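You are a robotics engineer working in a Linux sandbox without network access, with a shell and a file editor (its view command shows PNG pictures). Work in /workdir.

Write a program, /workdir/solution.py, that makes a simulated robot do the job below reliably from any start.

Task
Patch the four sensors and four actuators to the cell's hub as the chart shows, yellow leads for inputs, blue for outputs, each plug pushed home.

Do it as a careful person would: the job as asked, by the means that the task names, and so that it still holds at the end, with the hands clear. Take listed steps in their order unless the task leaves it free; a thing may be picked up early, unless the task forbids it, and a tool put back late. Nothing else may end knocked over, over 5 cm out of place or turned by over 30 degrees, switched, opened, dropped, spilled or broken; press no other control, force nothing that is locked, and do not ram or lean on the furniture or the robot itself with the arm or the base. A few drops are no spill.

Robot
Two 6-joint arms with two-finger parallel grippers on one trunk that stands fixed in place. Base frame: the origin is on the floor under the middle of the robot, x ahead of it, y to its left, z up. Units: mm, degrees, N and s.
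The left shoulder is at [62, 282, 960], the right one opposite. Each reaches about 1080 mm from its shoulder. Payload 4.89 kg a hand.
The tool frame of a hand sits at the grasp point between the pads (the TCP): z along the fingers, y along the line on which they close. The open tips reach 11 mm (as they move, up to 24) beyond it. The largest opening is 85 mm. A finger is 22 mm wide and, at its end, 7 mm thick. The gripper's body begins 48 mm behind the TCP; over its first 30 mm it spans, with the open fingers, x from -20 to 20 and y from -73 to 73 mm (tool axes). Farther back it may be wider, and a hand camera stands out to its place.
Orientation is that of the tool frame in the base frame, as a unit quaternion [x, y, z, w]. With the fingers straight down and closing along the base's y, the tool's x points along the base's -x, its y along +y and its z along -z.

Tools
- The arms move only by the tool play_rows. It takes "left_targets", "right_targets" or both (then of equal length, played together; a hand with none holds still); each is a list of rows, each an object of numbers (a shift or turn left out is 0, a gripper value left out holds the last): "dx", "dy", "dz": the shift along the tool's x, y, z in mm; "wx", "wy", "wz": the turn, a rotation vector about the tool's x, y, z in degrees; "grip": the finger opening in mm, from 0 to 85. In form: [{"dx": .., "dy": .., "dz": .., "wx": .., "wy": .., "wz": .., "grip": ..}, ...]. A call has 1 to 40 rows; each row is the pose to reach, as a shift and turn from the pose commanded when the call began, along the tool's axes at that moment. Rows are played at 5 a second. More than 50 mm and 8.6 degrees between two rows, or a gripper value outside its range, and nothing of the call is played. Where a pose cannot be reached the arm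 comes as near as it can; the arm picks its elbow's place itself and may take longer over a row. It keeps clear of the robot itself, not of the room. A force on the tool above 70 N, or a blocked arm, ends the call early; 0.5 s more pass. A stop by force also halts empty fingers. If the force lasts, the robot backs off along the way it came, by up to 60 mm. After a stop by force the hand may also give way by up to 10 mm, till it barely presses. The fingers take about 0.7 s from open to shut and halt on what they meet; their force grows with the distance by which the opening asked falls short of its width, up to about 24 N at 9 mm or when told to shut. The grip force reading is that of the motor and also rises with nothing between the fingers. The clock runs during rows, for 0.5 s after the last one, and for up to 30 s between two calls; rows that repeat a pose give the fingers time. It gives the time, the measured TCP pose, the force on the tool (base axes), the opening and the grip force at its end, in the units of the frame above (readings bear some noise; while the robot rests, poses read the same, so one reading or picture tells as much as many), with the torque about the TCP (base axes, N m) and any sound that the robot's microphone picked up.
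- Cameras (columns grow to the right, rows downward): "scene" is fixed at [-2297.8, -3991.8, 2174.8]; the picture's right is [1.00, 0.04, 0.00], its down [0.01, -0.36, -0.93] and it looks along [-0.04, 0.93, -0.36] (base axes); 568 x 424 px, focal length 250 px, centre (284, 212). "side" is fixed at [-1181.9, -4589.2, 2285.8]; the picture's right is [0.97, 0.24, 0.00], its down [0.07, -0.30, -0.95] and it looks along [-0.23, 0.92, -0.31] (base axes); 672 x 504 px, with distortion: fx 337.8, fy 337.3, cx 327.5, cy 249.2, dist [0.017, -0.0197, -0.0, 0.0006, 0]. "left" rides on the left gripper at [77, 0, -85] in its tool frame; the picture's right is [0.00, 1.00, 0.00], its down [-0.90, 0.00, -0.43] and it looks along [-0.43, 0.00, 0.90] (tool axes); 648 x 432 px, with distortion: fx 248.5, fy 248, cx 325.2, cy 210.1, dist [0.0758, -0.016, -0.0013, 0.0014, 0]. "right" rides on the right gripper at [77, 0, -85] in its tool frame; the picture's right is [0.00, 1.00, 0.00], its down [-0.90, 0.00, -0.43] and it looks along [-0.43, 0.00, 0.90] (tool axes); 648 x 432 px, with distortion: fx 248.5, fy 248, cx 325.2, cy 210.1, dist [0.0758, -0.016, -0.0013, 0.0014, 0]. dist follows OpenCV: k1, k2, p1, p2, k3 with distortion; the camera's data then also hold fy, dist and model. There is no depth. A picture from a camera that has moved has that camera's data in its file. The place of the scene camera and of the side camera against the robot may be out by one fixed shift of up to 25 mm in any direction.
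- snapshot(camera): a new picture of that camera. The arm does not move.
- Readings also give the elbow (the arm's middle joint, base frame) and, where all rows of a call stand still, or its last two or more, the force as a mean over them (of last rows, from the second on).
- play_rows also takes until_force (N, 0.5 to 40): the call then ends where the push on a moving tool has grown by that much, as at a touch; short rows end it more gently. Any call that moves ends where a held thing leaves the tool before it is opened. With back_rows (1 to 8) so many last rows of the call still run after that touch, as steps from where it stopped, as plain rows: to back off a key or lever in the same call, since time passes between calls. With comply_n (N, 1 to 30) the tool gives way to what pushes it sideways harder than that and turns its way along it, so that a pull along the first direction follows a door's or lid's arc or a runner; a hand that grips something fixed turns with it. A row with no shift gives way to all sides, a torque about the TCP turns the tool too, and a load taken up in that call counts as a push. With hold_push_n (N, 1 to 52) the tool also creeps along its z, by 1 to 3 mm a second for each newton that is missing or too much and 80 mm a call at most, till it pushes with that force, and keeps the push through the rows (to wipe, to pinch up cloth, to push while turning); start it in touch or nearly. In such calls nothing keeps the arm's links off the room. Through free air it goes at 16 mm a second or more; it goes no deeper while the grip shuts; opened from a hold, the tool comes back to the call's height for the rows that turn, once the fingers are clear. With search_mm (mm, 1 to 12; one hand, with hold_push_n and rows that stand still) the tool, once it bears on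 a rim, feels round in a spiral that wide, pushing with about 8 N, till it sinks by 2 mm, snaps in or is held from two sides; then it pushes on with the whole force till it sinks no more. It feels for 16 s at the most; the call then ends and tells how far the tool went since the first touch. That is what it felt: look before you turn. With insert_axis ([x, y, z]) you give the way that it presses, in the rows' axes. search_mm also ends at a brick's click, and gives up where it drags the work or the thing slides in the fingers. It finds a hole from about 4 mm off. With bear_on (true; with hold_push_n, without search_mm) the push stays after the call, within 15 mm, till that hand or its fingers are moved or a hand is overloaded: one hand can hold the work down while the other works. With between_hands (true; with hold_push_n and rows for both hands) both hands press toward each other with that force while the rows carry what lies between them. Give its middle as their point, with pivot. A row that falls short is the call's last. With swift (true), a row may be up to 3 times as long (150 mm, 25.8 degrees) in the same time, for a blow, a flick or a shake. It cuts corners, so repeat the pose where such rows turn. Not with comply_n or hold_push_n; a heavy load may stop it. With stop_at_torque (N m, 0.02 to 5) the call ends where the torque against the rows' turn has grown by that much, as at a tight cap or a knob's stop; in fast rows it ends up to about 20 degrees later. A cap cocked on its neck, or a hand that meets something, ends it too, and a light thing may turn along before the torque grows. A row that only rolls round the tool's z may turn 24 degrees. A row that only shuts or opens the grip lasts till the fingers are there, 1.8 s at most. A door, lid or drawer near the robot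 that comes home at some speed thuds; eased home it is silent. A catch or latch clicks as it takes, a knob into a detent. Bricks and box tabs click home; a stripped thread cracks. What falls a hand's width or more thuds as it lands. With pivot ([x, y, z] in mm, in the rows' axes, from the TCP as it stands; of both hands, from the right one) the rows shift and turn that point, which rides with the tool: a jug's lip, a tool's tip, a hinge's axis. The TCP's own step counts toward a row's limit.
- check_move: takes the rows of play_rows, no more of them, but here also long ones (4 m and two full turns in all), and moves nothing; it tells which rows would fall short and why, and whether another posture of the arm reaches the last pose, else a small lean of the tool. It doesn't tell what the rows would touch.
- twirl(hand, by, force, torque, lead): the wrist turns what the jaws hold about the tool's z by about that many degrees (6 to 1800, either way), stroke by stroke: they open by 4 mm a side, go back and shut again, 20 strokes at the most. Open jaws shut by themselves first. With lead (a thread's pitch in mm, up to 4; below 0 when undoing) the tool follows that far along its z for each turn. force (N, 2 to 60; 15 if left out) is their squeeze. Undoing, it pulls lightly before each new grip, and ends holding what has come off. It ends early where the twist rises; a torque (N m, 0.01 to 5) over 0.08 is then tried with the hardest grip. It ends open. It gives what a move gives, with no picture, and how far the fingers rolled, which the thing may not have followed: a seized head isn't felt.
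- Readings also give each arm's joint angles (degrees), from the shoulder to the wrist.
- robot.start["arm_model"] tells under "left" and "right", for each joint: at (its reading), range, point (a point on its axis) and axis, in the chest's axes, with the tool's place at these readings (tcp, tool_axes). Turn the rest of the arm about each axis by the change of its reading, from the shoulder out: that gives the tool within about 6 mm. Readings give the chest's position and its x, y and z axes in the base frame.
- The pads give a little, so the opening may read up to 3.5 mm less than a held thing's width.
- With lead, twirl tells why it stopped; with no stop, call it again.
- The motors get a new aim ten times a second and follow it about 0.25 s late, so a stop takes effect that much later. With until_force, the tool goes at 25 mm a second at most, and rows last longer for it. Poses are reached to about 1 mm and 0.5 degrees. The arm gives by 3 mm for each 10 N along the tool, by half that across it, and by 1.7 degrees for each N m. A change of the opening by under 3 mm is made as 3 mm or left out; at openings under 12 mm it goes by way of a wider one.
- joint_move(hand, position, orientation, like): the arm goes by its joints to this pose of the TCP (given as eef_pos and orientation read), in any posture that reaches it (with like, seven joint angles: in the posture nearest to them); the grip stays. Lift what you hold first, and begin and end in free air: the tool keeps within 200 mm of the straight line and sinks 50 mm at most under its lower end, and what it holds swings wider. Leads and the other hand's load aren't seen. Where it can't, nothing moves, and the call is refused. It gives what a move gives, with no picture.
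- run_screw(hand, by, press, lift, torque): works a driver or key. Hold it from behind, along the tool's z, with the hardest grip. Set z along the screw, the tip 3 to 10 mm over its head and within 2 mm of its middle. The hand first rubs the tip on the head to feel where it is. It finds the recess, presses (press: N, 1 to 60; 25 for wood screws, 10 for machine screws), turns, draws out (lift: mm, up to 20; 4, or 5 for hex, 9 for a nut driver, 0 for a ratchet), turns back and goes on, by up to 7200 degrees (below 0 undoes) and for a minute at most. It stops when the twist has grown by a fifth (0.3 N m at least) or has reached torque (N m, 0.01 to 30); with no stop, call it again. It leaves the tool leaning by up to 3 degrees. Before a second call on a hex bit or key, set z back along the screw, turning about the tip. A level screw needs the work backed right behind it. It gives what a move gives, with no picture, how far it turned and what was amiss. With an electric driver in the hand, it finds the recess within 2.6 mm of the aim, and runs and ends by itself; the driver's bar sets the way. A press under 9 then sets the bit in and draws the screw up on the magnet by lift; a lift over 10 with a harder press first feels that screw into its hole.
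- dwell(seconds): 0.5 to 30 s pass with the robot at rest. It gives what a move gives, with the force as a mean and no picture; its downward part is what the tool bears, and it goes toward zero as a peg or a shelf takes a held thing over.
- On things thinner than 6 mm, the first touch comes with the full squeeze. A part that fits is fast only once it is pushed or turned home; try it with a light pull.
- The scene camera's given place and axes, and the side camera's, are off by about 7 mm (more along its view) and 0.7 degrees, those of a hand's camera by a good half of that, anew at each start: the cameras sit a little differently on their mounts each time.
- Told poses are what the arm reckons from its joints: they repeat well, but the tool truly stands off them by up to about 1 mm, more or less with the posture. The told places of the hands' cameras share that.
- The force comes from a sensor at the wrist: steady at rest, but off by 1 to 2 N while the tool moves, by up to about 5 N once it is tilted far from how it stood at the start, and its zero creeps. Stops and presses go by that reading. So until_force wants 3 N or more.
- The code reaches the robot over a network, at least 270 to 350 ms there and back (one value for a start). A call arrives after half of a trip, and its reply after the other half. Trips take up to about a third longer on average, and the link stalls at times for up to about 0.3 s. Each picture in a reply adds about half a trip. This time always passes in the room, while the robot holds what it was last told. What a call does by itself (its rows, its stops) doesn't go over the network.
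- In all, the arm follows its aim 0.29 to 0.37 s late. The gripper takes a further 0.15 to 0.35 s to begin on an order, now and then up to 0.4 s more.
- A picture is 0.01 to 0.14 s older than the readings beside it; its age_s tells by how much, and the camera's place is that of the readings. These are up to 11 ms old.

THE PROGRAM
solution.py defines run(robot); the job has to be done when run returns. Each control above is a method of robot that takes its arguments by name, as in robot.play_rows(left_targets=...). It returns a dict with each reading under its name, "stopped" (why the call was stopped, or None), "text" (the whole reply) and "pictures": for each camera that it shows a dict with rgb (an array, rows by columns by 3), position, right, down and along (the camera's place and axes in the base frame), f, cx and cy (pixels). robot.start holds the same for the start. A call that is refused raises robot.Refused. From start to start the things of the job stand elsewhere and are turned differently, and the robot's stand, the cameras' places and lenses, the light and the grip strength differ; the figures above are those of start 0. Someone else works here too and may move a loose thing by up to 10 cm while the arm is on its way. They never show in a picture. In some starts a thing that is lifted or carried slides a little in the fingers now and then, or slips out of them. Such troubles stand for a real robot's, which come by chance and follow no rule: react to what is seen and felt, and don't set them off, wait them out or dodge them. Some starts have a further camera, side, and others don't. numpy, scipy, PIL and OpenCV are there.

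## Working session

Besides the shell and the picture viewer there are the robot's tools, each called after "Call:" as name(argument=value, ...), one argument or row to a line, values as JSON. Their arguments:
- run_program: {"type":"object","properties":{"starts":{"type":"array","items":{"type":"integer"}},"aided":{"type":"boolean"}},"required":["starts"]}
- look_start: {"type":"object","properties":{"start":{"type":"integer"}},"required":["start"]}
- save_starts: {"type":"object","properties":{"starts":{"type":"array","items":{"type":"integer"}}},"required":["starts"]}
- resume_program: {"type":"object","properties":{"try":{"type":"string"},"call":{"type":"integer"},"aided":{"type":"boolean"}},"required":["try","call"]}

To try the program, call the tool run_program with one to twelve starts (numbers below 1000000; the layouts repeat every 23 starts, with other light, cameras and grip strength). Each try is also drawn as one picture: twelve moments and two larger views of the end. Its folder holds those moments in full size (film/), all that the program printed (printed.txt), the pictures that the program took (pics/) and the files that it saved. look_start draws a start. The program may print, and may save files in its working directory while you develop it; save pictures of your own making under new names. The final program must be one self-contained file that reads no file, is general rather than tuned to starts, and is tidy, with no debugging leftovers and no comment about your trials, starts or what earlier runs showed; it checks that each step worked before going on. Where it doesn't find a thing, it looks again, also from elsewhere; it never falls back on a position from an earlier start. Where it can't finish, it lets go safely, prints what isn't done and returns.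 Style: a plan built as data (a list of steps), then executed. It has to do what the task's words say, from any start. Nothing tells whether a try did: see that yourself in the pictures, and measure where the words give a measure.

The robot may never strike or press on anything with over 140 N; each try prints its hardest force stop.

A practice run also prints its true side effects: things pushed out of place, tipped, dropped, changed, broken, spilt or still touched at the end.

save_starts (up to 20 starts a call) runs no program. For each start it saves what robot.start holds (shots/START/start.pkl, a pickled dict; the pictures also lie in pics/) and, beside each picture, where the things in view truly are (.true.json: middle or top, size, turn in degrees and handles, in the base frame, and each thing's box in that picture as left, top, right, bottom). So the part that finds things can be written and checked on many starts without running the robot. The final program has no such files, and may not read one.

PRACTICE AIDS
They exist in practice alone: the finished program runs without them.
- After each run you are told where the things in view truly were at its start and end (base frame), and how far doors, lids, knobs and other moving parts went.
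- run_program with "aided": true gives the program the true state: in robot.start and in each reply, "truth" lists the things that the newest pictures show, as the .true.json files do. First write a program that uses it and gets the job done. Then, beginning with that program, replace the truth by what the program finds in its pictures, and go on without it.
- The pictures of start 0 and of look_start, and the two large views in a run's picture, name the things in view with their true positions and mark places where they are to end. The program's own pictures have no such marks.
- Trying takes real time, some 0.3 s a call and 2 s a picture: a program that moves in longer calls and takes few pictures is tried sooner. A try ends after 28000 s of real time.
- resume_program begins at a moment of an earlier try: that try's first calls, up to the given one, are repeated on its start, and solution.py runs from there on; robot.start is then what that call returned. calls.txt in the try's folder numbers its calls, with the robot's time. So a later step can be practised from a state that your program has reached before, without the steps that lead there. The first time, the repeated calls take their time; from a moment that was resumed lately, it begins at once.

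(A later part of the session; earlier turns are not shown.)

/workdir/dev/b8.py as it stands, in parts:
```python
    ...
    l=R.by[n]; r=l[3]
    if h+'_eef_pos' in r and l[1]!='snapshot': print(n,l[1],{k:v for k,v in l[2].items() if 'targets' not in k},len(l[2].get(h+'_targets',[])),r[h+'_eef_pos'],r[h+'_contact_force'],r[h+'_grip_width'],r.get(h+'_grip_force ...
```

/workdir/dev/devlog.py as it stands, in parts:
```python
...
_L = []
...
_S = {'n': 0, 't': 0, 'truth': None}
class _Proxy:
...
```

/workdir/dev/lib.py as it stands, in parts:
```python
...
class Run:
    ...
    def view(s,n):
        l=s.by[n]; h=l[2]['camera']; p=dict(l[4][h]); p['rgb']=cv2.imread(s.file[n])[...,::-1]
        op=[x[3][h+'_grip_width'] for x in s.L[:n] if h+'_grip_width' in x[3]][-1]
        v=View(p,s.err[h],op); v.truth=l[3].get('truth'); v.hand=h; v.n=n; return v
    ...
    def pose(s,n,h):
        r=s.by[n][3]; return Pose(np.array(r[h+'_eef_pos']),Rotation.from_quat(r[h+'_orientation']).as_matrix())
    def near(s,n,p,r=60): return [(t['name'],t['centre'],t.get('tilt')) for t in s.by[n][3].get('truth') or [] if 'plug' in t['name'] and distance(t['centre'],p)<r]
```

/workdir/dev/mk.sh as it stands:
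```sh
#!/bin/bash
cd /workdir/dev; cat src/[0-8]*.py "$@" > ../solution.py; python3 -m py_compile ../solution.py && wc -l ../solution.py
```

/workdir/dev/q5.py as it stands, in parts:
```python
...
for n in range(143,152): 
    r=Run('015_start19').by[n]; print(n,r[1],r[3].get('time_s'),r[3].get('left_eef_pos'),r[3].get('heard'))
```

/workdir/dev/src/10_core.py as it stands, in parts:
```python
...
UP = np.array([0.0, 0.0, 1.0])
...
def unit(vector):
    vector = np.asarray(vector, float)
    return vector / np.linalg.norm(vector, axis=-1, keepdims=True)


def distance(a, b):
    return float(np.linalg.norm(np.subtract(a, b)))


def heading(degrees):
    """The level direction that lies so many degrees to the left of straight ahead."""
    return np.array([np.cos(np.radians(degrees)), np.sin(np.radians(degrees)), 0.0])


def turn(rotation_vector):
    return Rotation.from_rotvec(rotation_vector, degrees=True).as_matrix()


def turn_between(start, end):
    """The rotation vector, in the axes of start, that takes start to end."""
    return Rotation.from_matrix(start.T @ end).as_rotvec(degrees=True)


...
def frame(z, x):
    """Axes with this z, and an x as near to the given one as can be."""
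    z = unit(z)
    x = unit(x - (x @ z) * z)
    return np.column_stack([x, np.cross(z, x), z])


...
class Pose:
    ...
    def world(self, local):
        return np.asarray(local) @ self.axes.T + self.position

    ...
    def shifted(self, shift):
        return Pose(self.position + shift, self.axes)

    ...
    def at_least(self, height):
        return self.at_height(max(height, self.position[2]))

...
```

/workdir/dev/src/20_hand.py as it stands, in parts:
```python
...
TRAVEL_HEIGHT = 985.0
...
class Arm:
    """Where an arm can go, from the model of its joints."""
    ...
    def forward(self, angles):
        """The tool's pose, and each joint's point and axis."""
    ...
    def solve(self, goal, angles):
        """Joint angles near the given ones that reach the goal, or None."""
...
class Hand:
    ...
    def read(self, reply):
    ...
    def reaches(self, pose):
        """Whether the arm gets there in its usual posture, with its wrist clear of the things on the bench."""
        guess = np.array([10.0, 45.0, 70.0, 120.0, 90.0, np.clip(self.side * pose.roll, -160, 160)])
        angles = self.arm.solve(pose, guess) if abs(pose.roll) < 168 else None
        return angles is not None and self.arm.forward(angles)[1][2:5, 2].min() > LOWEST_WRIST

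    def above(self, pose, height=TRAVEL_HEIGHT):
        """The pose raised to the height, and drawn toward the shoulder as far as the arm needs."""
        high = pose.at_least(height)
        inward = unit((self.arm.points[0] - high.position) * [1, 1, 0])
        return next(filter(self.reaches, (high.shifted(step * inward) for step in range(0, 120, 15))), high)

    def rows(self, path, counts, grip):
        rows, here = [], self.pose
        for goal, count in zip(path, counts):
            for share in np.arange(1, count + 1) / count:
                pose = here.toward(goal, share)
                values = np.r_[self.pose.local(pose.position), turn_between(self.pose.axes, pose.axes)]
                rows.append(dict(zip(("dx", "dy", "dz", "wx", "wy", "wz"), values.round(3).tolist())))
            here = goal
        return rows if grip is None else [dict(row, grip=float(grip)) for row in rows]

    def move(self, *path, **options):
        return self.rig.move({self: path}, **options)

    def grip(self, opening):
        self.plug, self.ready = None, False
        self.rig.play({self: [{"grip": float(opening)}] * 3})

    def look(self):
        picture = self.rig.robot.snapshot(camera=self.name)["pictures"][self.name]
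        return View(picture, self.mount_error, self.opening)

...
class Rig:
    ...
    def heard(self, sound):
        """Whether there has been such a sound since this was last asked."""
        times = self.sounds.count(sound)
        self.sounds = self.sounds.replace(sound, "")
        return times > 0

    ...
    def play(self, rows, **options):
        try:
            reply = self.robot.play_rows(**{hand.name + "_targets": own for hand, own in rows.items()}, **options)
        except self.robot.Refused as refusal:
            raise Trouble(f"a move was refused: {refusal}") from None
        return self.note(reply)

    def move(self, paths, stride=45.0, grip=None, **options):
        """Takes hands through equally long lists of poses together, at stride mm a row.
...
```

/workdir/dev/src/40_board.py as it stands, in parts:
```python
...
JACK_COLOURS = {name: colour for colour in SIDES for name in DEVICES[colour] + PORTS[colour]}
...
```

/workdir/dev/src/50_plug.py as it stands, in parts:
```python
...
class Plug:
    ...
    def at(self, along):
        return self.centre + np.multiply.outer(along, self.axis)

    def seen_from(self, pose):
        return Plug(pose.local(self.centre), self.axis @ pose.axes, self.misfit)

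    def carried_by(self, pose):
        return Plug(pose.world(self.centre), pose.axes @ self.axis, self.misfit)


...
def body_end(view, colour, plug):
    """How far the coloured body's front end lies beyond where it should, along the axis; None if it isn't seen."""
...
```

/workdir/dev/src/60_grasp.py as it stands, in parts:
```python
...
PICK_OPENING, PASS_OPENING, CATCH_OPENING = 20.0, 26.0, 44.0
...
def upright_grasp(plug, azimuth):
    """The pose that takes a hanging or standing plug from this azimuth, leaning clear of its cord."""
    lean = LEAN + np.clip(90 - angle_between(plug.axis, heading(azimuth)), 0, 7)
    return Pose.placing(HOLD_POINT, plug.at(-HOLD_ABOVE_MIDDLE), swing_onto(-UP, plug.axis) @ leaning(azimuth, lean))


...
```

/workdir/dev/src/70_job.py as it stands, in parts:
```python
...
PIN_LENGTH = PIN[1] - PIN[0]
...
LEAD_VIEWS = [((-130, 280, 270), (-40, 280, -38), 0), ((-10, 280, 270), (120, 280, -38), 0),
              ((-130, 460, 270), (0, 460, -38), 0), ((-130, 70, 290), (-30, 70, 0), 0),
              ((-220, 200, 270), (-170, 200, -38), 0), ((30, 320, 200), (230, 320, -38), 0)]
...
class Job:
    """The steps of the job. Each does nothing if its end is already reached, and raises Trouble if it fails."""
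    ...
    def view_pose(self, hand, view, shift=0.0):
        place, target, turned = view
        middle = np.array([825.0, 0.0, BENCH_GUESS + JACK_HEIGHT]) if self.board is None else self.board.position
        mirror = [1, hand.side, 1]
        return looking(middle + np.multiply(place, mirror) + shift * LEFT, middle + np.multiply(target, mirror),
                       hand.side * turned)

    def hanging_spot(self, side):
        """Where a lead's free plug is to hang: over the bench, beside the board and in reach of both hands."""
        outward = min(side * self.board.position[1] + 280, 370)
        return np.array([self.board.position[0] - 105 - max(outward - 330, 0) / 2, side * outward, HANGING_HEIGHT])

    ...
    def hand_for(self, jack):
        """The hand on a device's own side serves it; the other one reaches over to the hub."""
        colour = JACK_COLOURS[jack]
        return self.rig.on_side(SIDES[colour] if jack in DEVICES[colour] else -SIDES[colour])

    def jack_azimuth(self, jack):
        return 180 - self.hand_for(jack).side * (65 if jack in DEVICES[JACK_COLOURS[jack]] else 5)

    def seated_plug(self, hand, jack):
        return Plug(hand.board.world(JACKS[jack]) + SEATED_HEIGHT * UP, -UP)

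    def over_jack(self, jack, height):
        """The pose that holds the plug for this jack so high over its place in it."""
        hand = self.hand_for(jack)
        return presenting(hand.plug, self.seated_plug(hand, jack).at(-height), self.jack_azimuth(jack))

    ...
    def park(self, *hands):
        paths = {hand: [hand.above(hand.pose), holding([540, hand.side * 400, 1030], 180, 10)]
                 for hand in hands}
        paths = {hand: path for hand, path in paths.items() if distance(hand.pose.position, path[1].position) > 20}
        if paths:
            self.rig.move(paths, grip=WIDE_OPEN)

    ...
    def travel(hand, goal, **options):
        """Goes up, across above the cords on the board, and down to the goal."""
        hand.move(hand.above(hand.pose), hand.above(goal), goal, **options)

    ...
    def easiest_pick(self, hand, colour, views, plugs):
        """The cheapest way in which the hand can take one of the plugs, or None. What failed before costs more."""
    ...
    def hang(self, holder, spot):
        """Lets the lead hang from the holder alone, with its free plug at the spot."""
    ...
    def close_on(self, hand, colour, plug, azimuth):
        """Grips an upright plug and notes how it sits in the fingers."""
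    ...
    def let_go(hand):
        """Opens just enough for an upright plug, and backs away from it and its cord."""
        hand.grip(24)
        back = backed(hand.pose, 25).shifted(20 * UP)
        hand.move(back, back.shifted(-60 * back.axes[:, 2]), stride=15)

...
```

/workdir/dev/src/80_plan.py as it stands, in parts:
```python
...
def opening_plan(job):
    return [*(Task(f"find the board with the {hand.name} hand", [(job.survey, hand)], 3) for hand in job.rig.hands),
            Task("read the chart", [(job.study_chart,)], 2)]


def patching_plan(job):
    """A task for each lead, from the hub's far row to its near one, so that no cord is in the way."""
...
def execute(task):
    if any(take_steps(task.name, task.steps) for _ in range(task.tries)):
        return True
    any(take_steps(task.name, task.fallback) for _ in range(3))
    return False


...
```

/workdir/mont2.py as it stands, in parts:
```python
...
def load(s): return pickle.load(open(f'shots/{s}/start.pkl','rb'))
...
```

View /workdir/view/v.png

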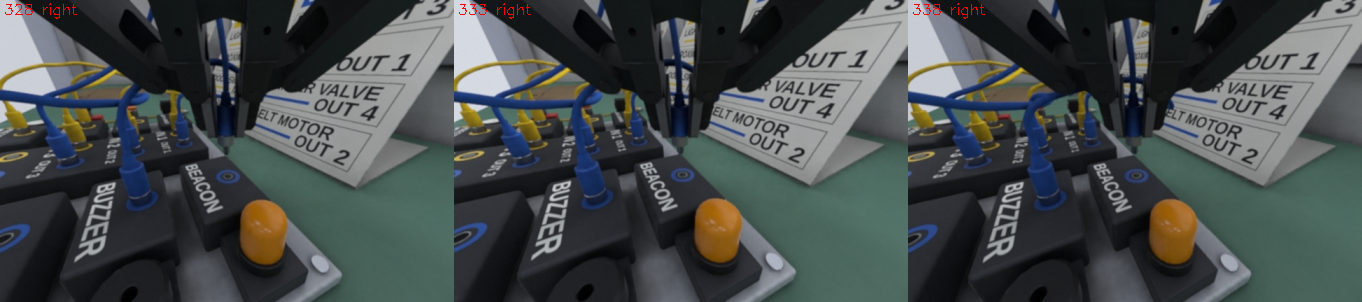

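```bash
cd /workdir/dev; cat > b10.py <<'E'
from lib import *
import re
for d in sorted(glob.glob('/workdir/runs/01[4-9]_*')+glob.glob('/workdir/runs/02*')):
    if len(sys.argv)>1 and not os.path.basename(d).startswith(tuple(sys.argv[1:])): continue
    R=Run(os.path.basename(d)); txt=open(d+'/dev.log').read()
    s='';gf=[];info=[]
    for m in re.finditer(r'\[(\d+) \d+\] push_home \((\w+),Pose\[([^\]]*)\]r(-?\d+)\)(?:.|\n)*?\[(\d+) \d+\]\s+-> push_home (\w+)',txt):
        n,h,c,r,e,ok=m.groups(); n=int(n);e=int(e); c=np.array(c.split(),float)
        gf.append(R.by[e][3][h+'_grip_force'])
        s+=('.' if e-n==2 else '+') if ok=='True' else 'X'
        if s[-1]!='.':
            p=R.pose(e,h); lean=np.degrees(np.arccos(-p.axes[2,2])); l0=np.degrees(np.arccos(-R.pose(n+1,h).axes[2,2]))
            info.append(f"{s[-1]}{n}{h[0]}{r} {np.round(p.position-c,1)} {l0:.0f}>{lean:.0f}")
    print(os.path.basename(d),round(np.median(gf)),s,*info)
E
python3 b10.py
```

```text
014_start10 37 ......+........+ +226l-5 [-2.   0.2 -1.5] 36>39 +438r65 [-0.2 -0.9 -1.1] 36>37
014_start11 35 ................
014_start12 29 ........+....X... +275r5 [-1.4 -0.7 -0.4] 35>38 X385l-65 [0.1 2.  1.7] 39>42
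014_start13 42 ...........+...+ +328r65 [ 1.3 -0.7 -0.1] 39>39 +431r65 [ 0.8  0.  -1.5] 35>37
014_start14 44 ................
014_start15 36 ......+....... +226l-5 [ 0.2 -0.3 -1.2] 36>37
014_start16 26 ................
014_start17 24 .......X......... X238r65 [-3.2 -1.9  3.6] 39>41
015_start15 36 ................
015_start18 30 .++............. +73l-65 [-1.2  1.7 -3.1] 37>38 +118l-5 [-0.8 -0.6 -3.4] 35>36
015_start19 27 ..XX....X........ X117l-5 [-3.1  1.1  4.5] 36>39 X122l-5 [-2.5 -0.7  3.3] 36>40 X229l-5 [-3.9  0.7  2.5] 36>38
015_start20 35 +............... +66r5 [-0.8 -0.4 -0.7] 35>38
015_start21 37 +...........+. +73r5 [-1.2 -1.  -0.5] 35>37 +404r5 [-1.8 -1.6 -0.2] 37>39
015_start22 33 .......X......... X226r65 [-3.1 -0.7  1.6] 41>43
015_start26 25 ................
015_start34 34 .........+....X.X. +277l-65 [-1.4  0.3 -1.7] 35>37 X424l-5 [-3.2 -1.2  3.5] 35>38 X436r65 [-1.4 -2.5  4. ] 35>38
016_start19 27 ...........+.... +353r65 [ 1.  -1.4 -1.7] 37>38
016_start21 37 .........XXX..+..... X277l-65 [-1.   1.7  3. ] 36>42 X282l-65 [-1.8 -1.3  8.1] 36>37 X286l-65 [-2.3  0.2  7.2] 36>39 +371l-5 [-1.1  0.2 -1.2] 37>39
016_start22 33 ..............
017_start18 30 .....X.......XX.XXX.. X253l-65 [ 4.8 -7.   6. ] 37>38 X579l-5 [-4.   0.1  1.9] 35>37 X584l-5 [-3.8  1.1  3.4] 35>39 X596r65 [3.4 1.2 4.4] 35>38 X601r65 [5.8 2.9 6.1] 35>37 X606r65 [5.7 3.7 6.9] 35>37
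017_start20 35 ......X......+.. X341l-5 [-2.6 -0.2  9.3] 36>35 +526r65 [ 0.7  0.  -1.2] 35>37
017_start22 33 .....XXX........... X253l-65 [ 4.6 -0.7  5.9] 38>42 X258l-65 [ 2.5 -3.1  7.4] 38>40 X263l-65 [ 5.9 -1.8  7.8] 38>40
017_start3 22 ......X......... X347l-5 [-1.1 -0.2  3.6] 35>36
018_start100 24 ..X.............. X117l-5 [-3.7  1.   2.8] 35>36
018_start101 26 ................
018_start102 25 XX+..+....X........ X66r5 [2.8 0.4 2.4] 35>37 X71r5 [0.6 0.  4.5] 35>40 +76r5 [ 0.4 -0.4  0. ] 35>39 +135r65 [ 0.3 -1.8 -2.4] 38>39 X282r5 [-2.  -1.6  1.3] 36>39
018_start103 39 .........+...... +277l-65 [-1.6  1.7 -1.4] 36>39
018_start104 34 ................
018_start105 37 ................
018_start106 30 ...........XXXX+...+. X328r65 [ 0.6 -1.2  3. ] 37>40 X333r65 [ 0.2 -1.2  2.5] 37>40 X338r65 [ 2.1 -0.9  2.2] 37>37 X367l-5 [-2.  -0.7  2.9] 35>38 +372l-5 [-1.4 -0.5 -0.6] 35>37 +481l-5 [-1.5  0.8 -1.1] 35>38
018_start107 35 ...........+.... +328r65 [ 1.  -0.6 -0.1] 41>43
018_start108 35 ................
018_start109 27 +............... +76r5 [ 0.7 -0.2 -1.6] 35>37
018_start110 40 +...+..X....... +73r5 [-0.2 -0.4 -0.9] 35>37 +183r5 [-0.4  1.  -1.6] 35>38 X242r65 [-2.2 -4.   3.5] 37>40
018_start111 40 ................
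```

```bash
cd /workdir/dev; cat > fake.py <<'E'
from lib import *
class Fake:
    class Refused(Exception): pass
    def __init__(s,n=0):
        s.start=pickle.load(open(f'/workdir/shots/{n}/start.pkl','rb')); s.r={k:v for k,v in s.start.items() if k.startswith(('left_','right_'))}
        s.arm={};s.q={}
        for h in ('left','right'):
            a=Arm(s.start,h); a.limits=a.limits-[3,-3]; a.limits[2,0]-=8; s.arm[h]=a; s.q[h]=a.rest.copy()
        s.short=[]; s.low=1e9
    def pose(s,h): return Pose(np.array(s.r[h+'_eef_pos'],float),Rotation.from_quat(s.r[h+'_orientation']).as_matrix())
    def put(s,h,p): s.r[h+'_eef_pos']=p.position.tolist(); s.r[h+'_orientation']=Rotation.from_matrix(p.axes).as_quat().tolist()
    def play_rows(s,**k):
        for h in ('left','right'):
            p0=s.pose(h)
            for r in k.get(h+'_targets',[]):
                g=lambda *a:np.array([r.get(x,0) for x in a],float)
                p=Pose(p0.world(g('dx','dy','dz')),p0.axes@turn(g('wx','wy','wz')))
                q=s.arm[h].solve(p,s.q[h])
                if q is None: s.short.append((h,p.position.round(),round(p.roll),s.q[h].round())); break
                s.q[h]=q; s.put(h,p); s.low=min(s.low,s.arm[h].forward(q)[1][2:5,2].min())
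                if 'grip' in r: s.r[h+'_grip_width']=r['grip'] or 13.
        return dict(s.r,stopped=None)
    def dwell(s,seconds): return dict(s.r,stopped=None)
E
cat > b11.py <<'E'
from fake import *
rng=np.random.default_rng(int(sys.argv[1])); bad=0;tot=0;nog=0
for it in range(150):
    F=Fake(); job=Job(F); by=rng.choice([-90,-40,10,60,110]); job.board=Pose(np.array([825.8,by,778.5]),np.eye(3))
    for h in job.rig.hands: h.board=job.board
    hand=job.rig.hands[it%2]; job.park(*job.rig.hands)
    c=np.array([rng.uniform(590,1080),by+hand.side*rng.uniform(190,480),746]); ax=heading(rng.uniform(0,360) if it%3 else 180+rng.normal()*15)
    plug=Plug(c,ax,.1)
    clutter=lambda *a:0
    import lib; lib.clutter=clutter; lib.trace_cord=lambda *a:[]
    pick=job.easiest_pick(hand,'blue',[],[plug])
    if pick is None: nog+=1; continue
    tot+=1; st='view'
    try:
        job.travel(hand,job.view_pose(hand,LEAD_VIEWS[0]),grip=85); st='travel'
        job.travel(hand,pick.grasp.shifted(55*UP),grip=50); hand.move(pick.grasp); hand.grip(0)
        hand.plug=plug.seen_from(hand.pose); st='hang'
        job.hang(hand,job.hanging_spot(hand.side))
    except Trouble as e:
        bad+=1; print(st,hand.name,by,c.round(),ax.round(1),round(pick.grasp.roll),F.short[-1:])
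print(tot,bad,nog)
E
python3 b11.py 0 | cut -c1-220
```

```text
hang right 60 [ 989. -395.  746.] [-0.8 -0.6  0. ] 38 [('right', array([ 978., -398.,  947.]), 60, array([ -6.,  63.,  26.,  95.,  93., -60.]))]
hang left -90 [919. 288. 746.] [-1.  -0.2  0. ] 14 [('left', array([ 931.,  381., 1036.]), -90, array([ -6.,  63.,  10.,  73.,  90., -96.]))]
hang left -40 [909. 350. 746.] [-0.8  0.6  0. ] -40 [('left', array([ 929.,  364., 1038.]), -90, array([ -5.,  64.,   8.,  72.,  90., -95.]))]
hang left -90 [950. 306. 746.] [-1.  -0.2  0. ] 9 [('left', array([953., 347., 950.]), -34, array([ -4.,  66.,  17.,  83.,  90., -31.]))]
hang left -40 [993. 289. 746.] [0.1 1.  0. ] -96 [('left', array([ 919.,  279., 1038.]), -90, array([  0.,  63.,  11.,  73.,  90., -90.]))]
hang right 110 [ 983. -348.  746.] [-0.1  1.   0. ] -84 [('right', array([ 942., -435.,  965.]), 15, array([-11.,  69.,   7.,  75.,  86., -19.]))]
hang right 10 [ 897. -458.  746.] [-0.9 -0.4  0. ] 21 [('right', array([ 920., -490., 1038.]), 90, array([ -14.,   59.,   18.,   77.,   90., -104.]))]
hang right 110 [ 957. -330.  746.] [-0.9  0.5  0. ] -29 [('right', array([ 960., -385.,  954.]), 28, array([ -6.,  70.,   7.,  77.,  90., -27.]))]
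hang left 10 [969. 484. 746.] [-0.8 -0.5  0. ] 32 [('left', array([949., 526., 946.]), -18, array([-15.,  65.,  18.,  83.,  90., -26.]))]
hang right 110 [ 920. -172.  746.] [-0.2 -1.   0. ] 76 [('right', array([ 892., -169., 1040.]), 90, array([  8.,  64.,   7.,  72.,  90., -82.]))]
hang right 10 [ 982. -320.  746.] [-1.   0.3  0. ] -17 [('right', array([ 945., -363.,  941.]), 22, array([ -7.,  63.,  23.,  83.,  83., -22.]))]
hang right 60 [ 999. -241.  746.] [-0.5  0.9  0. ] -63 [('right', array([ 960., -307.,  944.]), -4, array([-3., 69., 10., 81., 83.,  8.]))]
hang left 60 [973. 391. 746.] [-1.  -0.1  0. ] 3 [('left', array([959., 418., 935.]), -31, array([ -8.,  65.,  20.,  85.,  90., -33.]))]
hang left -40 [982. 243. 746.] [ 0.3 -1.   0. ] 107 [('left', array([948., 327., 962.]), 0, array([-4., 70.,  6., 76., 85.,  3.]))]
hang left -40 [992. 435. 746.] [-1.  -0.3  0. ] 16 [('left', array([999., 472., 949.]), -30, array([-13.,  70.,  11.,  89.,  84., -35.]))]
hang left 10 [959. 465. 746.] [-1.   0.1  0. ] -9 [('left', array([965., 488., 952.]), -46, array([-13.,  71.,   6.,  77.,  90., -52.]))]
hang right 10 [1013. -383.  746.] [-1.   0.1  0. ] -6 [('right', array([1000., -412.,  942.]), 30, array([ -9.,  66.,  20.,  95.,  84., -32.]))]
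hang left -40 [870. 177. 746.] [-0.8  0.6  0. ] -39 [('left', array([ 898.,  206., 1033.]), -90, array([  5.,  61.,  15.,  76.,  90., -85.]))]
hang left 60 [877. 286. 746.] [-1.  -0.2  0. ] 10 [('left', array([ 929.,  375., 1040.]), -90, array([ -6.,  65.,   5.,  71.,  90., -96.]))]
hang right 10 [ 995. -334.  746.] [-1.  -0.1  0. ] 8 [('right', array([ 996., -358.,  943.]), 39, array([ -6.,  67.,  19.,  94.,  83., -38.]))]
hang right 110 [ 959. -207.  746.] [-0.8 -0.5  0. ] 32 [('right', array([ 952., -222.,  947.]), 56, array([  6.,  63.,  25.,  93.,  95., -44.]))]
hang left 60 [946. 331. 746.] [-1.   0.1  0. ] -7 [('left', array([963., 360., 952.]), -45, array([ -4.,  72.,   5.,  77.,  90., -43.]))]
hang right -90 [1013. -444.  746.] [-1.   0.1  0. ] -6 [('right', array([1000., -470.,  942.]), 30, array([-13.,  67.,  19.,  94.,  84., -35.]))]
hang left -90 [863. 165. 746.] [-1.  -0.2  0. ] 10 [('left', array([ 912.,  256., 1027.]), -90, array([  2.,  60.,  17.,  77.,  90., -88.]))]
hang right 60 [ 871. -244.  746.] [-0.9 -0.4  0. ] 22 [('right', array([ 919., -285., 1040.]), 90, array([ -0.,  64.,   7.,  71.,  90., -90.]))]
hang right -40 [ 946. -254.  746.] [-0.6  0.8  0. ] -53 [('right', array([ 929., -399., 1026.]), 90, array([ -8.,  60.,  17.,  77.,  90., -98.]))]
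hang right 110 [ 924. -323.  746.] [-1. -0.  0.] 2 [('right', array([ 926., -392., 1036.]), 90, array([ -7.,  59.,  17.,  77.,  90., -97.]))]
hang right 60 [ 957. -155.  746.] [-0.9  0.4  0. ] -27 [('right', array([ 930., -211.,  941.]), 15, array([ 3., 65., 21., 85., 83., -5.]))]
hang left 110 [997. 350. 746.] [-0.9 -0.5  0. ] 16 [('left', array([1000.,  388.,  934.]), -22, array([ -7.,  67.,  19.,  96.,  86., -22.]))]
hang right -40 [1060. -438.  746.] [-0.9  0.3  0. ] -20 [('right', array([1037., -468.,  941.]), 19, array([-13.,  66.,  24., 109.,  81., -24.]))]
hang right 10 [1025. -363.  746.] [-0.6  0.8  0. ] -52 [('right', array([1040., -409.,  945.]), 4, array([ -7.,  71.,  14., 104.,  88.,  -4.]))]
hang right 60 [ 891. -331.  746.] [-1.   0.1  0. ] -4 [('right', array([ 932., -408., 1038.]), 90, array([ -8.,  65.,   6.,  71.,  90., -98.]))]
hang left -90 [1066.  295.  746.] [-1.  0.  0.] -2 [('left', array([1034.,  325.,  942.]), -35, array([ -5.,  67.,  23., 108.,  79., -32.]))]
hang right -90 [1002. -421.  746.] [-1.   0.2  0. ] -9 [('right', array([1003., -450.,  942.]), 28, array([-11.,  68.,  17.,  93.,  84., -32.]))]
hang right -40 [ 922. -337.  746.] [-1.  -0.3  0. ] 16 [('right', array([ 934., -384., 1036.]), 90, array([ -7.,  65.,   6.,  71.,  90., -97.]))]
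hang left 60 [902. 479. 746.] [-1.   0.2  0. ] -12 [('left', array([ 922.,  521., 1026.]), -90, array([ -16.,   60.,   19.,   78.,   90., -106.]))]
hang left 60 [902. 446. 746.] [-1.   0.1  0. ] -6 [('left', array([ 924.,  499., 1026.]), -90, array([ -14.,   60.,   19.,   78.,   90., -104.]))]
hang right -40 [ 889. -341.  746.] [-1.   0.2  0. ] -11 [('right', array([ 929., -426., 1038.]), 90, array([ -9.,  63.,  11.,  73.,  90., -99.]))]
hang right -90 [1030. -559.  746.] [-0.8 -0.6  0. ] 37 [('right', array([ 998., -564.,  945.]), 58, array([-22.,  69.,  16.,  90.,  70., -74.]))]
hang left -90 [998. 289. 746.] [0. 1. 0.] -91 [('left', array([ 920.,  280., 1036.]), -90, array([  0.,  62.,  11.,  74.,  90., -90.]))]
hang right 10 [1048. -308.  746.] [-1.  -0.1  0. ] 4 [('right', array([1029., -335.,  942.]), 36, array([ -6.,  65.,  25., 108.,  78., -34.]))]
130 41 20
```

```bash
cd /workdir/dev; python3 - <<'E'
p='src/20_hand.py'; s=open(p).read()
a=s.index("    def above("); b=s.index("    def rows(")
new='''    def above(self, pose, height=TRAVEL_HEIGHT):
        """The pose raised to the height, and drawn toward the shoulder till the arm has some reach to spare."""
        high = pose.at_least(height)
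        inward = unit((self.arm.points[0] - high.position) * [1, 1, 0])
        steps = (step for step in range(0, 330, 15) if self.reaches(high.shifted((step - 15) * inward)))
        return high.shifted(next(steps, 0) * inward)

'''
open(p,'w').write(s[:a]+new+s[b:])
E
(python3 b11.py 0 & python3 b11.py 1; wait) | cut -c1-220
```

```text
hang left 110 [1074.  520.  746.] [-1.   0.2  0. ] -9 [('left', array([ 923.,  544., 1026.]), -90, array([ -17.,   60.,   17.,   77.,   90., -107.]))]
134 1 16
130 0 20
```

```bash
cd /workdir/dev; cat > x1.py <<'E'

def _axis(hand): return (-UP @ hand.pose.axes).tolist()
def _start(hand, home, gap=3):
    hand.move(home.shifted((PIN_LENGTH + gap) * UP), stride=10); hand.rig.heard("snap")
def s_search(mm, n=24):
    def f(hand, home):
        _start(hand, home)
        hand.rig.play({hand: [{"dx": 0}] * 6}, insert_axis=_axis(hand), hold_push_n=n, search_mm=mm)
    return f
def s_plain(hand, home):
    _start(hand, home)
    hand.move(hand.pose.shifted(-24 * UP), stride=1.5, until_force=22)
def s_comply(c):
    def f(hand, home):
        _start(hand, home)
        hand.rig.play({hand: [{"dx": 0}] * 12}, insert_axis=_axis(hand), hold_push_n=24, comply_n=c)
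    return f
def s_hold(hand, home):
    _start(hand, home)
    hand.rig.play({hand: [{"dx": 0}] * 12}, insert_axis=_axis(hand), hold_push_n=24)
def u_push(hand, home): hand.move(hand.pose.shifted(-24 * UP), stride=1.5, until_force=20)
def u_comply(hand, home): hand.rig.play({hand: [{"dx": 0}] * 12}, insert_axis=_axis(hand), hold_push_n=24, comply_n=1)
def u_wiggle(hand, home):
    rows = [{"wy": float(a)} for a in (-1.5, -3, -4.5, -6, -6, -4, -2, 0, 2, 4, 4, 2, 0)]
    hand.rig.play({hand: rows}, insert_axis=_axis(hand), hold_push_n=20, pivot=hand.plug.at(22).tolist())
STRATS = {'search5': s_search(5), 'search2': s_search(2), 'plain': s_plain, 'comply1': s_comply(1), 'hold': s_hold}
UNJAMS = {'push': u_push, 'comply': u_comply, 'wiggle': u_wiggle}
NTRIAL = 60
def _experiment(robot):
    job = Job(robot); rng = np.random.default_rng(int(robot.start['left_eef_pos'][0] * 10))
    all(map(execute, opening_plan(job)))
    plan = patching_plan(job); execute(plan[0])
    jacks = plan[0].steps[0][1]; out = []
    def tru(hand, jack):
        t = [t for t in _S['truth'] or [] if 'plug' in t['name'] and distance(t['centre'], hand.pose.position) < 45]
        return t[0] if t else None
    for jack in jacks:
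        hand, colour = job.hand_for(jack), JACK_COLOURS[jack]
        plug, az = job.seated_plug(hand, jack), job.jack_azimuth(jack)
        grasp = upright_grasp(plug, az)
        job.travel(hand, grasp.shifted(-60 * grasp.axes[:, 2]), grip=PASS_OPENING)
        for k in range(NTRIAL // 2):
            name = list(STRATS)[k % len(STRATS)]
            tilt = rng.normal() * 2.5; lat = np.r_[rng.normal(size=2) * 0.8, 0]
            ax = turn(tilt * grasp.axes[:, 1]) @ plug.axis
            believed = Plug(plug.at(14) - 14 * ax, ax)
            job.close_on(hand, colour, believed, az)
            hand.move(hand.pose.shifted(25 * UP), stride=4)
            hand.move(job.over_jack(jack, 25), stride=20)
            home = job.over_jack(jack, 0).shifted(lat); t0 = _S['t']
            rec = dict(jack=jack, name=name, tilt=tilt, lat=lat @ frame(UP, heading(az)), steps=[])
            def note(what):
                ok = hand.rig.heard('snap'); r = _L[-1][3]
                rec['steps'].append((what, ok, (hand.pose.position - home.position + lat) @ frame(UP, heading(az)), turn_between(home.axes, hand.pose.axes), _S['t'] - t0, tru(hand, jack), r['stopped']))
                return ok
            STRATS[name](hand, home); ok = note(name)
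            for again in range(6):
                if ok: break
                if hand.pose.position[2] < home.position[2] + PIN_LENGTH - 2:
                    for u in rng.permutation(list(UNJAMS)):
                        UNJAMS[u](hand, home); ok = note(u)
                        if ok: break
                    if ok: break
                hand.move(job.over_jack(jack, 25), stride=20)
                sl = body_end(hand.look(), colour, hand.plug.carried_by(hand.pose)); hand.plug = Plug(hand.plug.at(sl or 0), hand.plug.axis)
                home = job.over_jack(jack, 0); lat = 0 * lat
                s_search(5)(hand, home); ok = note('again')
            out.append(rec); _pk.dump(out, open('trials.pkl', 'wb'))
            if not ok: return print('stuck', k)
            hand.grip(24); hand.move(grasp, stride=10)
        job.let_go(hand); job.park(hand)
def run(robot):
    try: _experiment(_Proxy(robot))
    except Exception: print(_tb.format_exc()[-300:])
E
./mk.sh devlog.py x1.py
```

```text
1565 ../solution.py
```

Call:
run_program(
  starts=[100,102,106,110],
  aided=true,
)

```text
start 100: the program ran to its end; ended at 242 s after 125 calls; force stops 0; side effects: io yellow b is still touched; picture: runs/019_start100/film.png
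truly, at the start (base frame, mm): yellow lead middle [856.0, 213.0, 743.0]; yellow plug middle [702.0, 236.0, 746.0], turned -99.0 degrees; yellow plug middle [1011.0, 188.0, 746.0], turned -104.0 degrees; yellow lead middle [793.0, 259.0, 743.0]; yellow plug middle [636.0, 263.0, 746.0], turned -91.0 degrees; yellow plug middle [950.0, 257.0, 746.0], turned -91.0 degrees; yellow lead middle [811.0, 357.0, 745.0]; yellow plug middle [664.0, 409.0, 746.0], turned -107.0 degrees; yellow plug middle [959.0, 305.0, 746.0], turned -110.0 degrees; yellow lead middle [827.0, 385.0, 743.0]; yellow plug middle [675.0, 349.0, 746.0], turned -82.0 degrees; yellow plug middle [977.0, 428.0, 746.0], turned -77.0 degrees; blue lead middle [812.0, -209.0, 743.0]; blue plug middle [655.0, -210.0, 746.0], turned -90.0 degrees; blue plug middle [969.0, -209.0, 746.0], turned -90.0 degrees; blue lead middle [812.0, -286.0, 744.0]
truly, at the end (base frame, mm): yellow lead middle [854.0, 212.0, 743.0]; yellow plug middle [1010.0, 197.0, 747.0], turned -99.0 degrees; yellow lead middle [880.0, 98.0, 839.0]; yellow plug middle [794.0, 114.0, 791.0], turned 174.0 degrees; yellow plug middle [907.0, 30.0, 800.0], turned 152.0 degrees; yellow plug middle [959.0, 305.0, 746.0], turned -110.0 degrees; blue lead middle [812.0, -209.0, 743.0]; blue plug middle [655.0, -210.0, 746.0], turned -90.0 degrees; blue plug middle [969.0, -209.0, 746.0], turned -90.0 degrees; blue lead middle [812.0, -286.0, 744.0]; blue plug middle [660.0, -247.0, 746.0], turned -111.0 degrees; blue lead middle [879.0, -254.0, 743.0]; blue plug middle [733.0, -308.0, 746.0], turned -65.0 degrees; blue plug middle [1033.0, -231.0, 746.0], turned -88.0 degrees; blue lead middle [928.0, -333.0, 743.0]; blue plug middle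 [771.0, -330.0, 746.0], turned -91.0 degrees
truly, parts that move: brown spares box lid flap turns from 90 (shut) to 0 (open) degrees: 0 at the start, 0 to 0 on the way, 0 at the end; brown spares box right lid wing turns from 90 (shut) to 0 (open) degrees: 0 at the start, 0 to 0 on the way, 0 at the end; brown spares box lid turns from 90 (shut) to 0 (open) degrees: 0 at the start, 0 to 0 on the way, 0 at the end; brown spares box left lid wing turns from 90 (shut) to 0 (open) degrees: 0 at the start, 0 to 0 on the way, 0 at the end
~~~~~~^^^^^^^^^^^^^^^^^^^^^^^^^^^^^^^^^^^^
  File "solution.py", line 232, in move
    return self.rig.move({self: path}, **options)
           ~~~~~~~~~~~~~^^^^^^^^^^^^^^^^^^^^^^^^^
  File "solution.py", line 301, in move
    raise Trouble("a move fell short")
<run_path>.Trouble: a move fell short

start 102: the program ran to its end; ended at 1333 s after 646 calls; force stops 1, the hardest at 70 N; side effects: none; picture: runs/019_start102/film.png
truly, at the start (base frame, mm): yellow lead middle [874.0, 189.0, 743.0]; yellow plug middle [717.0, 189.0, 746.0], turned -90.0 degrees; yellow plug middle [1030.0, 191.0, 746.0], turned -90.0 degrees; yellow lead middle [784.0, 216.0, 743.0]; yellow plug middle [627.0, 226.0, 746.0], turned -93.0 degrees; yellow plug middle [940.0, 209.0, 746.0], turned -93.0 degrees; yellow lead middle [849.0, 260.0, 743.0]; yellow plug middle [693.0, 275.0, 746.0], turned -95.0 degrees; yellow plug middle [1005.0, 247.0, 746.0], turned -95.0 degrees; yellow lead middle [818.0, 319.0, 743.0]; yellow plug middle [664.0, 348.0, 746.0], turned -100.0 degrees; yellow plug middle [972.0, 293.0, 746.0], turned -100.0 degrees; blue lead middle [812.0, -257.0, 743.0]; blue plug middle [655.0, -246.0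, 746.0], turned -94.0 degrees; blue plug middle [968.0, -270.0, 746.0], turned -94.0 degrees; blue lead middle [884.0, -320.0, 744.0]
truly, at the end (base frame, mm): yellow lead middle [873.0, 189.0, 743.0]; yellow plug middle [1030.0, 191.0, 747.0], turned -90.0 degrees; yellow lead middle [880.0, 46.0, 836.0]; yellow plug middle [794.0, 64.0, 791.0], turned 175.0 degrees; yellow plug middle [906.0, -21.0, 791.0], turned 149.0 degrees; yellow lead middle [849.0, 260.0, 743.0]; yellow plug middle [1005.0, 247.0, 746.0], turned -95.0 degrees; yellow lead middle [818.0, 319.0, 743.0]; yellow plug middle [972.0, 293.0, 746.0], turned -100.0 degrees; blue lead middle [812.0, -257.0, 743.0]; blue plug middle [655.0, -246.0, 746.0], turned -94.0 degrees; blue plug middle [968.0, -270.0, 746.0], turned -94.0 degrees; blue lead middle [884.0, -320.0, 744.0]; blue plug middle [727.0, -322.0, 747.0], turned -90.0 degrees; blue plug middle [1040.0, -319.0, 746.0], turned -90.0 degrees; blue lead middle [789.0, -319.0, 743.0]
truly, parts that move: brown spares box lid turns from 90 (shut) to 0 (open) degrees: 0 at the start, 0 to 0 on the way, 0 at the end; brown spares box lid flap turns from 90 (shut) to 0 (open) degrees: 0 at the start, 0 to 0 on the way, 0 at the end; brown spares box left lid wing turns from 90 (shut) to 0 (open) degrees: 0 at the start, 0 to 0 on the way, 0 at the end; brown spares box right lid wing turns from 90 (shut) to 0 (open) degrees: 0 at the start, 0 to 0 on the way, 0 at the end

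start 106: the program ran to its end; ended at 416 s after 205 calls; force stops 0; side effects: io yellow b is still touched; picture: runs/019_start106/film.png
truly, at the start (base frame, mm): yellow lead middle [795.0, 182.0, 743.0]; yellow plug middle [639.0, 170.0, 746.0], turned -85.0 degrees; yellow plug middle [951.0, 196.0, 746.0], turned -85.0 degrees; yellow lead middle [805.0, 223.0, 743.0]; yellow plug middle [649.0, 212.0, 746.0], turned -85.0 degrees; yellow plug middle [961.0, 237.0, 746.0], turned -85.0 degrees; yellow lead middle [810.0, 268.0, 743.0]; yellow plug middle [653.0, 269.0, 746.0], turned -90.0 degrees; yellow plug middle [967.0, 269.0, 746.0], turned -90.0 degrees; yellow lead middle [783.0, 356.0, 743.0]; yellow plug middle [629.0, 384.0, 746.0], turned -100.0 degrees; yellow plug middle [938.0, 330.0, 746.0], turned -100.0 degrees; blue lead middle [825.0, -260.0, 743.0]; blue plug middle [668.0, -252.0, 746.0], turned -93.0 degrees; blue plug middle [981.0, -271.0, 746.0], turned -93.0 degrees; blue lead middle [886.0, -310.0, 743.0]
truly, at the end (base frame, mm): yellow plug middle [951.0, 196.0, 746.0], turned -85.0 degrees; yellow plug middle [961.0, 237.0, 746.0], turned -85.0 degrees; yellow lead middle [882.0, 47.0, 835.0]; yellow plug middle [794.0, 64.0, 791.0], turned 172.0 degrees; yellow plug middle [908.0, -20.0, 794.0], turned 152.0 degrees; blue lead middle [825.0, -260.0, 743.0]; blue plug middle [668.0, -252.0, 746.0], turned -93.0 degrees; blue lead middle [886.0, -310.0, 743.0]; blue plug middle [730.0, -316.0, 746.0], turned -88.0 degrees; blue plug middle [1043.0, -306.0, 746.0], turned -88.0 degrees; blue lead middle [813.0, -351.0, 743.0]; blue plug middle [656.0, -346.0, 746.0], turned -92.0 degrees;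 blue lead middle [824.0, -388.0, 743.0]; blue plug middle [667.0, -386.0, 746.0], turned -91.0 degrees; patch chart middle [1128.0, 45.0, 873.0], turned -84.0 degrees
truly, parts that move: brown spares box lid flap turns from 90 (shut) to 0 (open) degrees: 0 at the start, 0 to 0 on the way, 0 at the end; brown spares box lid turns from 90 (shut) to 0 (open) degrees: 0 at the start, 0 to 0 on the way, 0 at the end; brown spares box left lid wing turns from 90 (shut) to 0 (open) degrees: 0 at the start, 0 to 0 on the way, 0 at the end; brown spares box right lid wing turns from 90 (shut) to 0 (open) degrees: 0 at the start, 0 to 0 on the way, 0 at the end
~~~~~~^^^^^^^^^^^^^^^^^^^^^^^^^^^^^^^^^^^^
  File "solution.py", line 232, in move
    return self.rig.move({self: path}, **options)
           ~~~~~~~~~~~~~^^^^^^^^^^^^^^^^^^^^^^^^^
  File "solution.py", line 301, in move
    raise Trouble("a move fell short")
<run_path>.Trouble: a move fell short

start 110: the program ran to its end; ended at 370 s after 183 calls; force stops 0; side effects: io yellow b is still touched; picture: runs/019_start110/film.png
truly, at the start (base frame, mm): yellow lead middle [789.0, 146.0, 744.0]; yellow plug middle [633.0, 147.0, 746.0], turned -91.0 degrees; yellow plug middle [946.0, 147.0, 747.0], turned -92.0 degrees; yellow lead middle [858.0, 145.0, 743.0]; yellow plug middle [705.0, 177.0, 746.0], turned -99.0 degrees; yellow plug middle [1011.0, 114.0, 746.0], turned -100.0 degrees; yellow lead middle [794.0, 214.0, 743.0]; yellow plug middle [637.0, 203.0, 746.0], turned -86.0 degrees; yellow plug middle [950.0, 227.0, 746.0], turned -86.0 degrees; yellow lead middle [912.0, 266.0, 743.0]; yellow plug middle [758.0, 293.0, 746.0], turned -100.0 degrees; yellow plug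 middle [1067.0, 241.0, 746.0], turned -100.0 degrees; blue lead middle [817.0, -303.0, 743.0]; blue plug middle [660.0, -308.0, 746.0], turned -89.0 degrees; blue plug middle [974.0, -300.0, 746.0], turned -89.0 degrees; blue lead middle [796.0, -359.0, 743.0]
truly, at the end (base frame, mm): yellow lead middle [878.0, -8.0, 842.0]; yellow plug middle [794.0, 14.0, 791.0], turned 163.0 degrees; yellow plug middle [905.0, -71.0, 803.0], turned 151.0 degrees; yellow lead middle [859.0, 147.0, 743.0]; yellow plug middle [704.0, 177.0, 747.0], turned -100.0 degrees; yellow plug middle [1012.0, 116.0, 747.0], turned -104.0 degrees; yellow lead middle [794.0, 214.0, 743.0]; yellow plug middle [637.0, 203.0, 746.0], turned -86.0 degrees; yellow plug middle [950.0, 227.0, 746.0], turned -86.0 degrees; yellow lead middle [912.0, 266.0, 743.0]; yellow plug middle [758.0, 293.0, 746.0], turned -100.0 degrees; yellow plug middle [1067.0, 241.0, 746.0], turned -100.0 degrees; blue lead middle [817.0, -303.0, 743.0]; blue plug middle [660.0, -308.0, 746.0], turned -89.0 degrees; blue plug middle [974.0, -300.0, 746.0], turned -89.0 degrees; blue lead middle [796.0, -359.0, 743.0]
~~~~~~^^^^^^^^^^^^^^^^^^^^^^^^^^^^^^^^^^^^
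  File "solution.py", line 232, in move
    return self.rig.move({self: path}, **options)
           ~~~~~~~~~~~~~^^^^^^^^^^^^^^^^^^^^^^^^^
  File "solution.py", line 301, in move
    raise Trouble("a move fell short")
<run_path>.Trouble: a move fell short
```

```bash
cd /workdir/dev; cat > b12.py <<'E'
import pickle,glob,sys,numpy as np
np.set_printoptions(precision=1,suppress=True,linewidth=200)
import collections
C=collections.defaultdict(list); U=collections.defaultdict(list)
for f in sorted(glob.glob(f'/workdir/runs/{sys.argv[1]}_*/trials.pkl')):
    for r in pickle.load(open(f,'rb')):
        s=r['steps']; C[r['name']].append((s[0][1],s[0][4]))
        for x in s[1:]: U[x[0]].append(x[1])
        if len(sys.argv)>2 and (not s[0][1] or sys.argv[2]=='all'):
            print(f[-14:-11],r['jack'][:2],r['name'],f"tilt {r['tilt']:.1f}",r['lat'][:2],'|',*[f"{x[0][:4]}{'+' if x[1] else '-'}{x[2]}w{x[3][1]:.0f},{x[3][0]:.0f}"+(f" T{x[5]['tilt']:.0f}" if x[5] else '') for x in s[:3]])
for k,v in C.items(): print(k,sum(a for a,b in v),len(v),np.mean([b for a,b in v]).round(1))
for k,v in U.items(): print(' unjam',k,sum(v),len(v))
E
python3 b12.py 019 1; tail -3 ../runs/019_start1{00,06,10}/dev.log | cut -c1-250
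```

```text
102 IN search2 tilt 0.3 [ 1.  -0.9] | sear-[2.6 0.8 3.4]w-1,0 T5 wigg+[ 3.2  0.2 -0.9]w-1,1 T8
102 IN plain tilt 2.0 [-1.   1.6] | plai-[0.1 0.4 6. ]w-1,0 T3 push+[-0.2  0.4 -1. ]w-0,0 T2
102 IN search2 tilt 0.4 [ 0.6 -0.7] | sear-[0.6 0.3 3.5]w0,1 T4 wigg+[-1.1  0.4 -1.6]w-1,1 T1
102 IN search2 tilt -0.3 [ 0.4 -2. ] | sear-[ 0.5 -0.   3.5]w-1,1 T1 comp+[ 0.6  0.8 -1.3]w-1,-0 T0
102 DO search5 tilt 2.1 [0.8 0.7] | sear-[1.5 1.8 2.7]w-1,-2 T5 wigg+[ 0.6  1.5 -0.9]w-2,-2 T3
102 DO search2 tilt 1.2 [ 2.1 -0.1] | sear-[1.9 0.2 3. ]w-2,1 T6 push-[2.  0.1 2.5]w-3,1 T7 comp-[2.8 0.1 2.4]w-4,1 T8
102 DO plain tilt 4.2 [ 0.6 -0.3] | plai-[1.  0.1 3.8]w-0,0 T8 push-[0.8 0.2 3.8]w-0,0 T8 wigg+[ 0.5  0.3 -0.1]w-0,0 T7
102 DO search2 tilt 3.4 [-0.2 -0.5] | sear-[2.8 2.2 2.7]w-3,-1 T7 push-[3.1 2.2 2.6]w-4,-1 T7 wigg+[ 2.7  2.3 -1.5]w-4,-2 T7
102 DO search2 tilt 1.9 [1.6 0.5] | sear-[2.8 0.2 2.7]w-3,1 T8 push-[3.  0.3 2.6]w-4,1 T8 wigg+[ 2.1 -0.1 -1.9]w-4,1 T5
102 DO plain tilt 2.6 [1.3 0. ] | plai-[1.2 0.1 2.9]w-0,1 T6 push-[1.2 0.2 2.8]w-0,0 T6 comp-[1.9 0.2 2. ]w-2,0 T8
102 DO search5 tilt 2.4 [ 0.3 -0.5] | sear-[0.3 1.2 3.7]w-1,-1 T3 push+[ 0.5  1.1 -0.9]w-1,-1 T4
110 IN plain tilt 4.7 [-0.4 -0.5] | plai-[ 0.7 -0.3  3.8]w-0,0 T7 wigg+[-0.5 -0.  -1. ]w-0,-0 T5
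search5 16 18 8.0
search2 11 17 10.6
plain 13 17 5.4
comply1 17 17 4.8
hold 16 16 4.8
 unjam wiggle 9 9
 unjam push 2 7
 unjam comply 1 3tail: option used in invalid context -- 3
```

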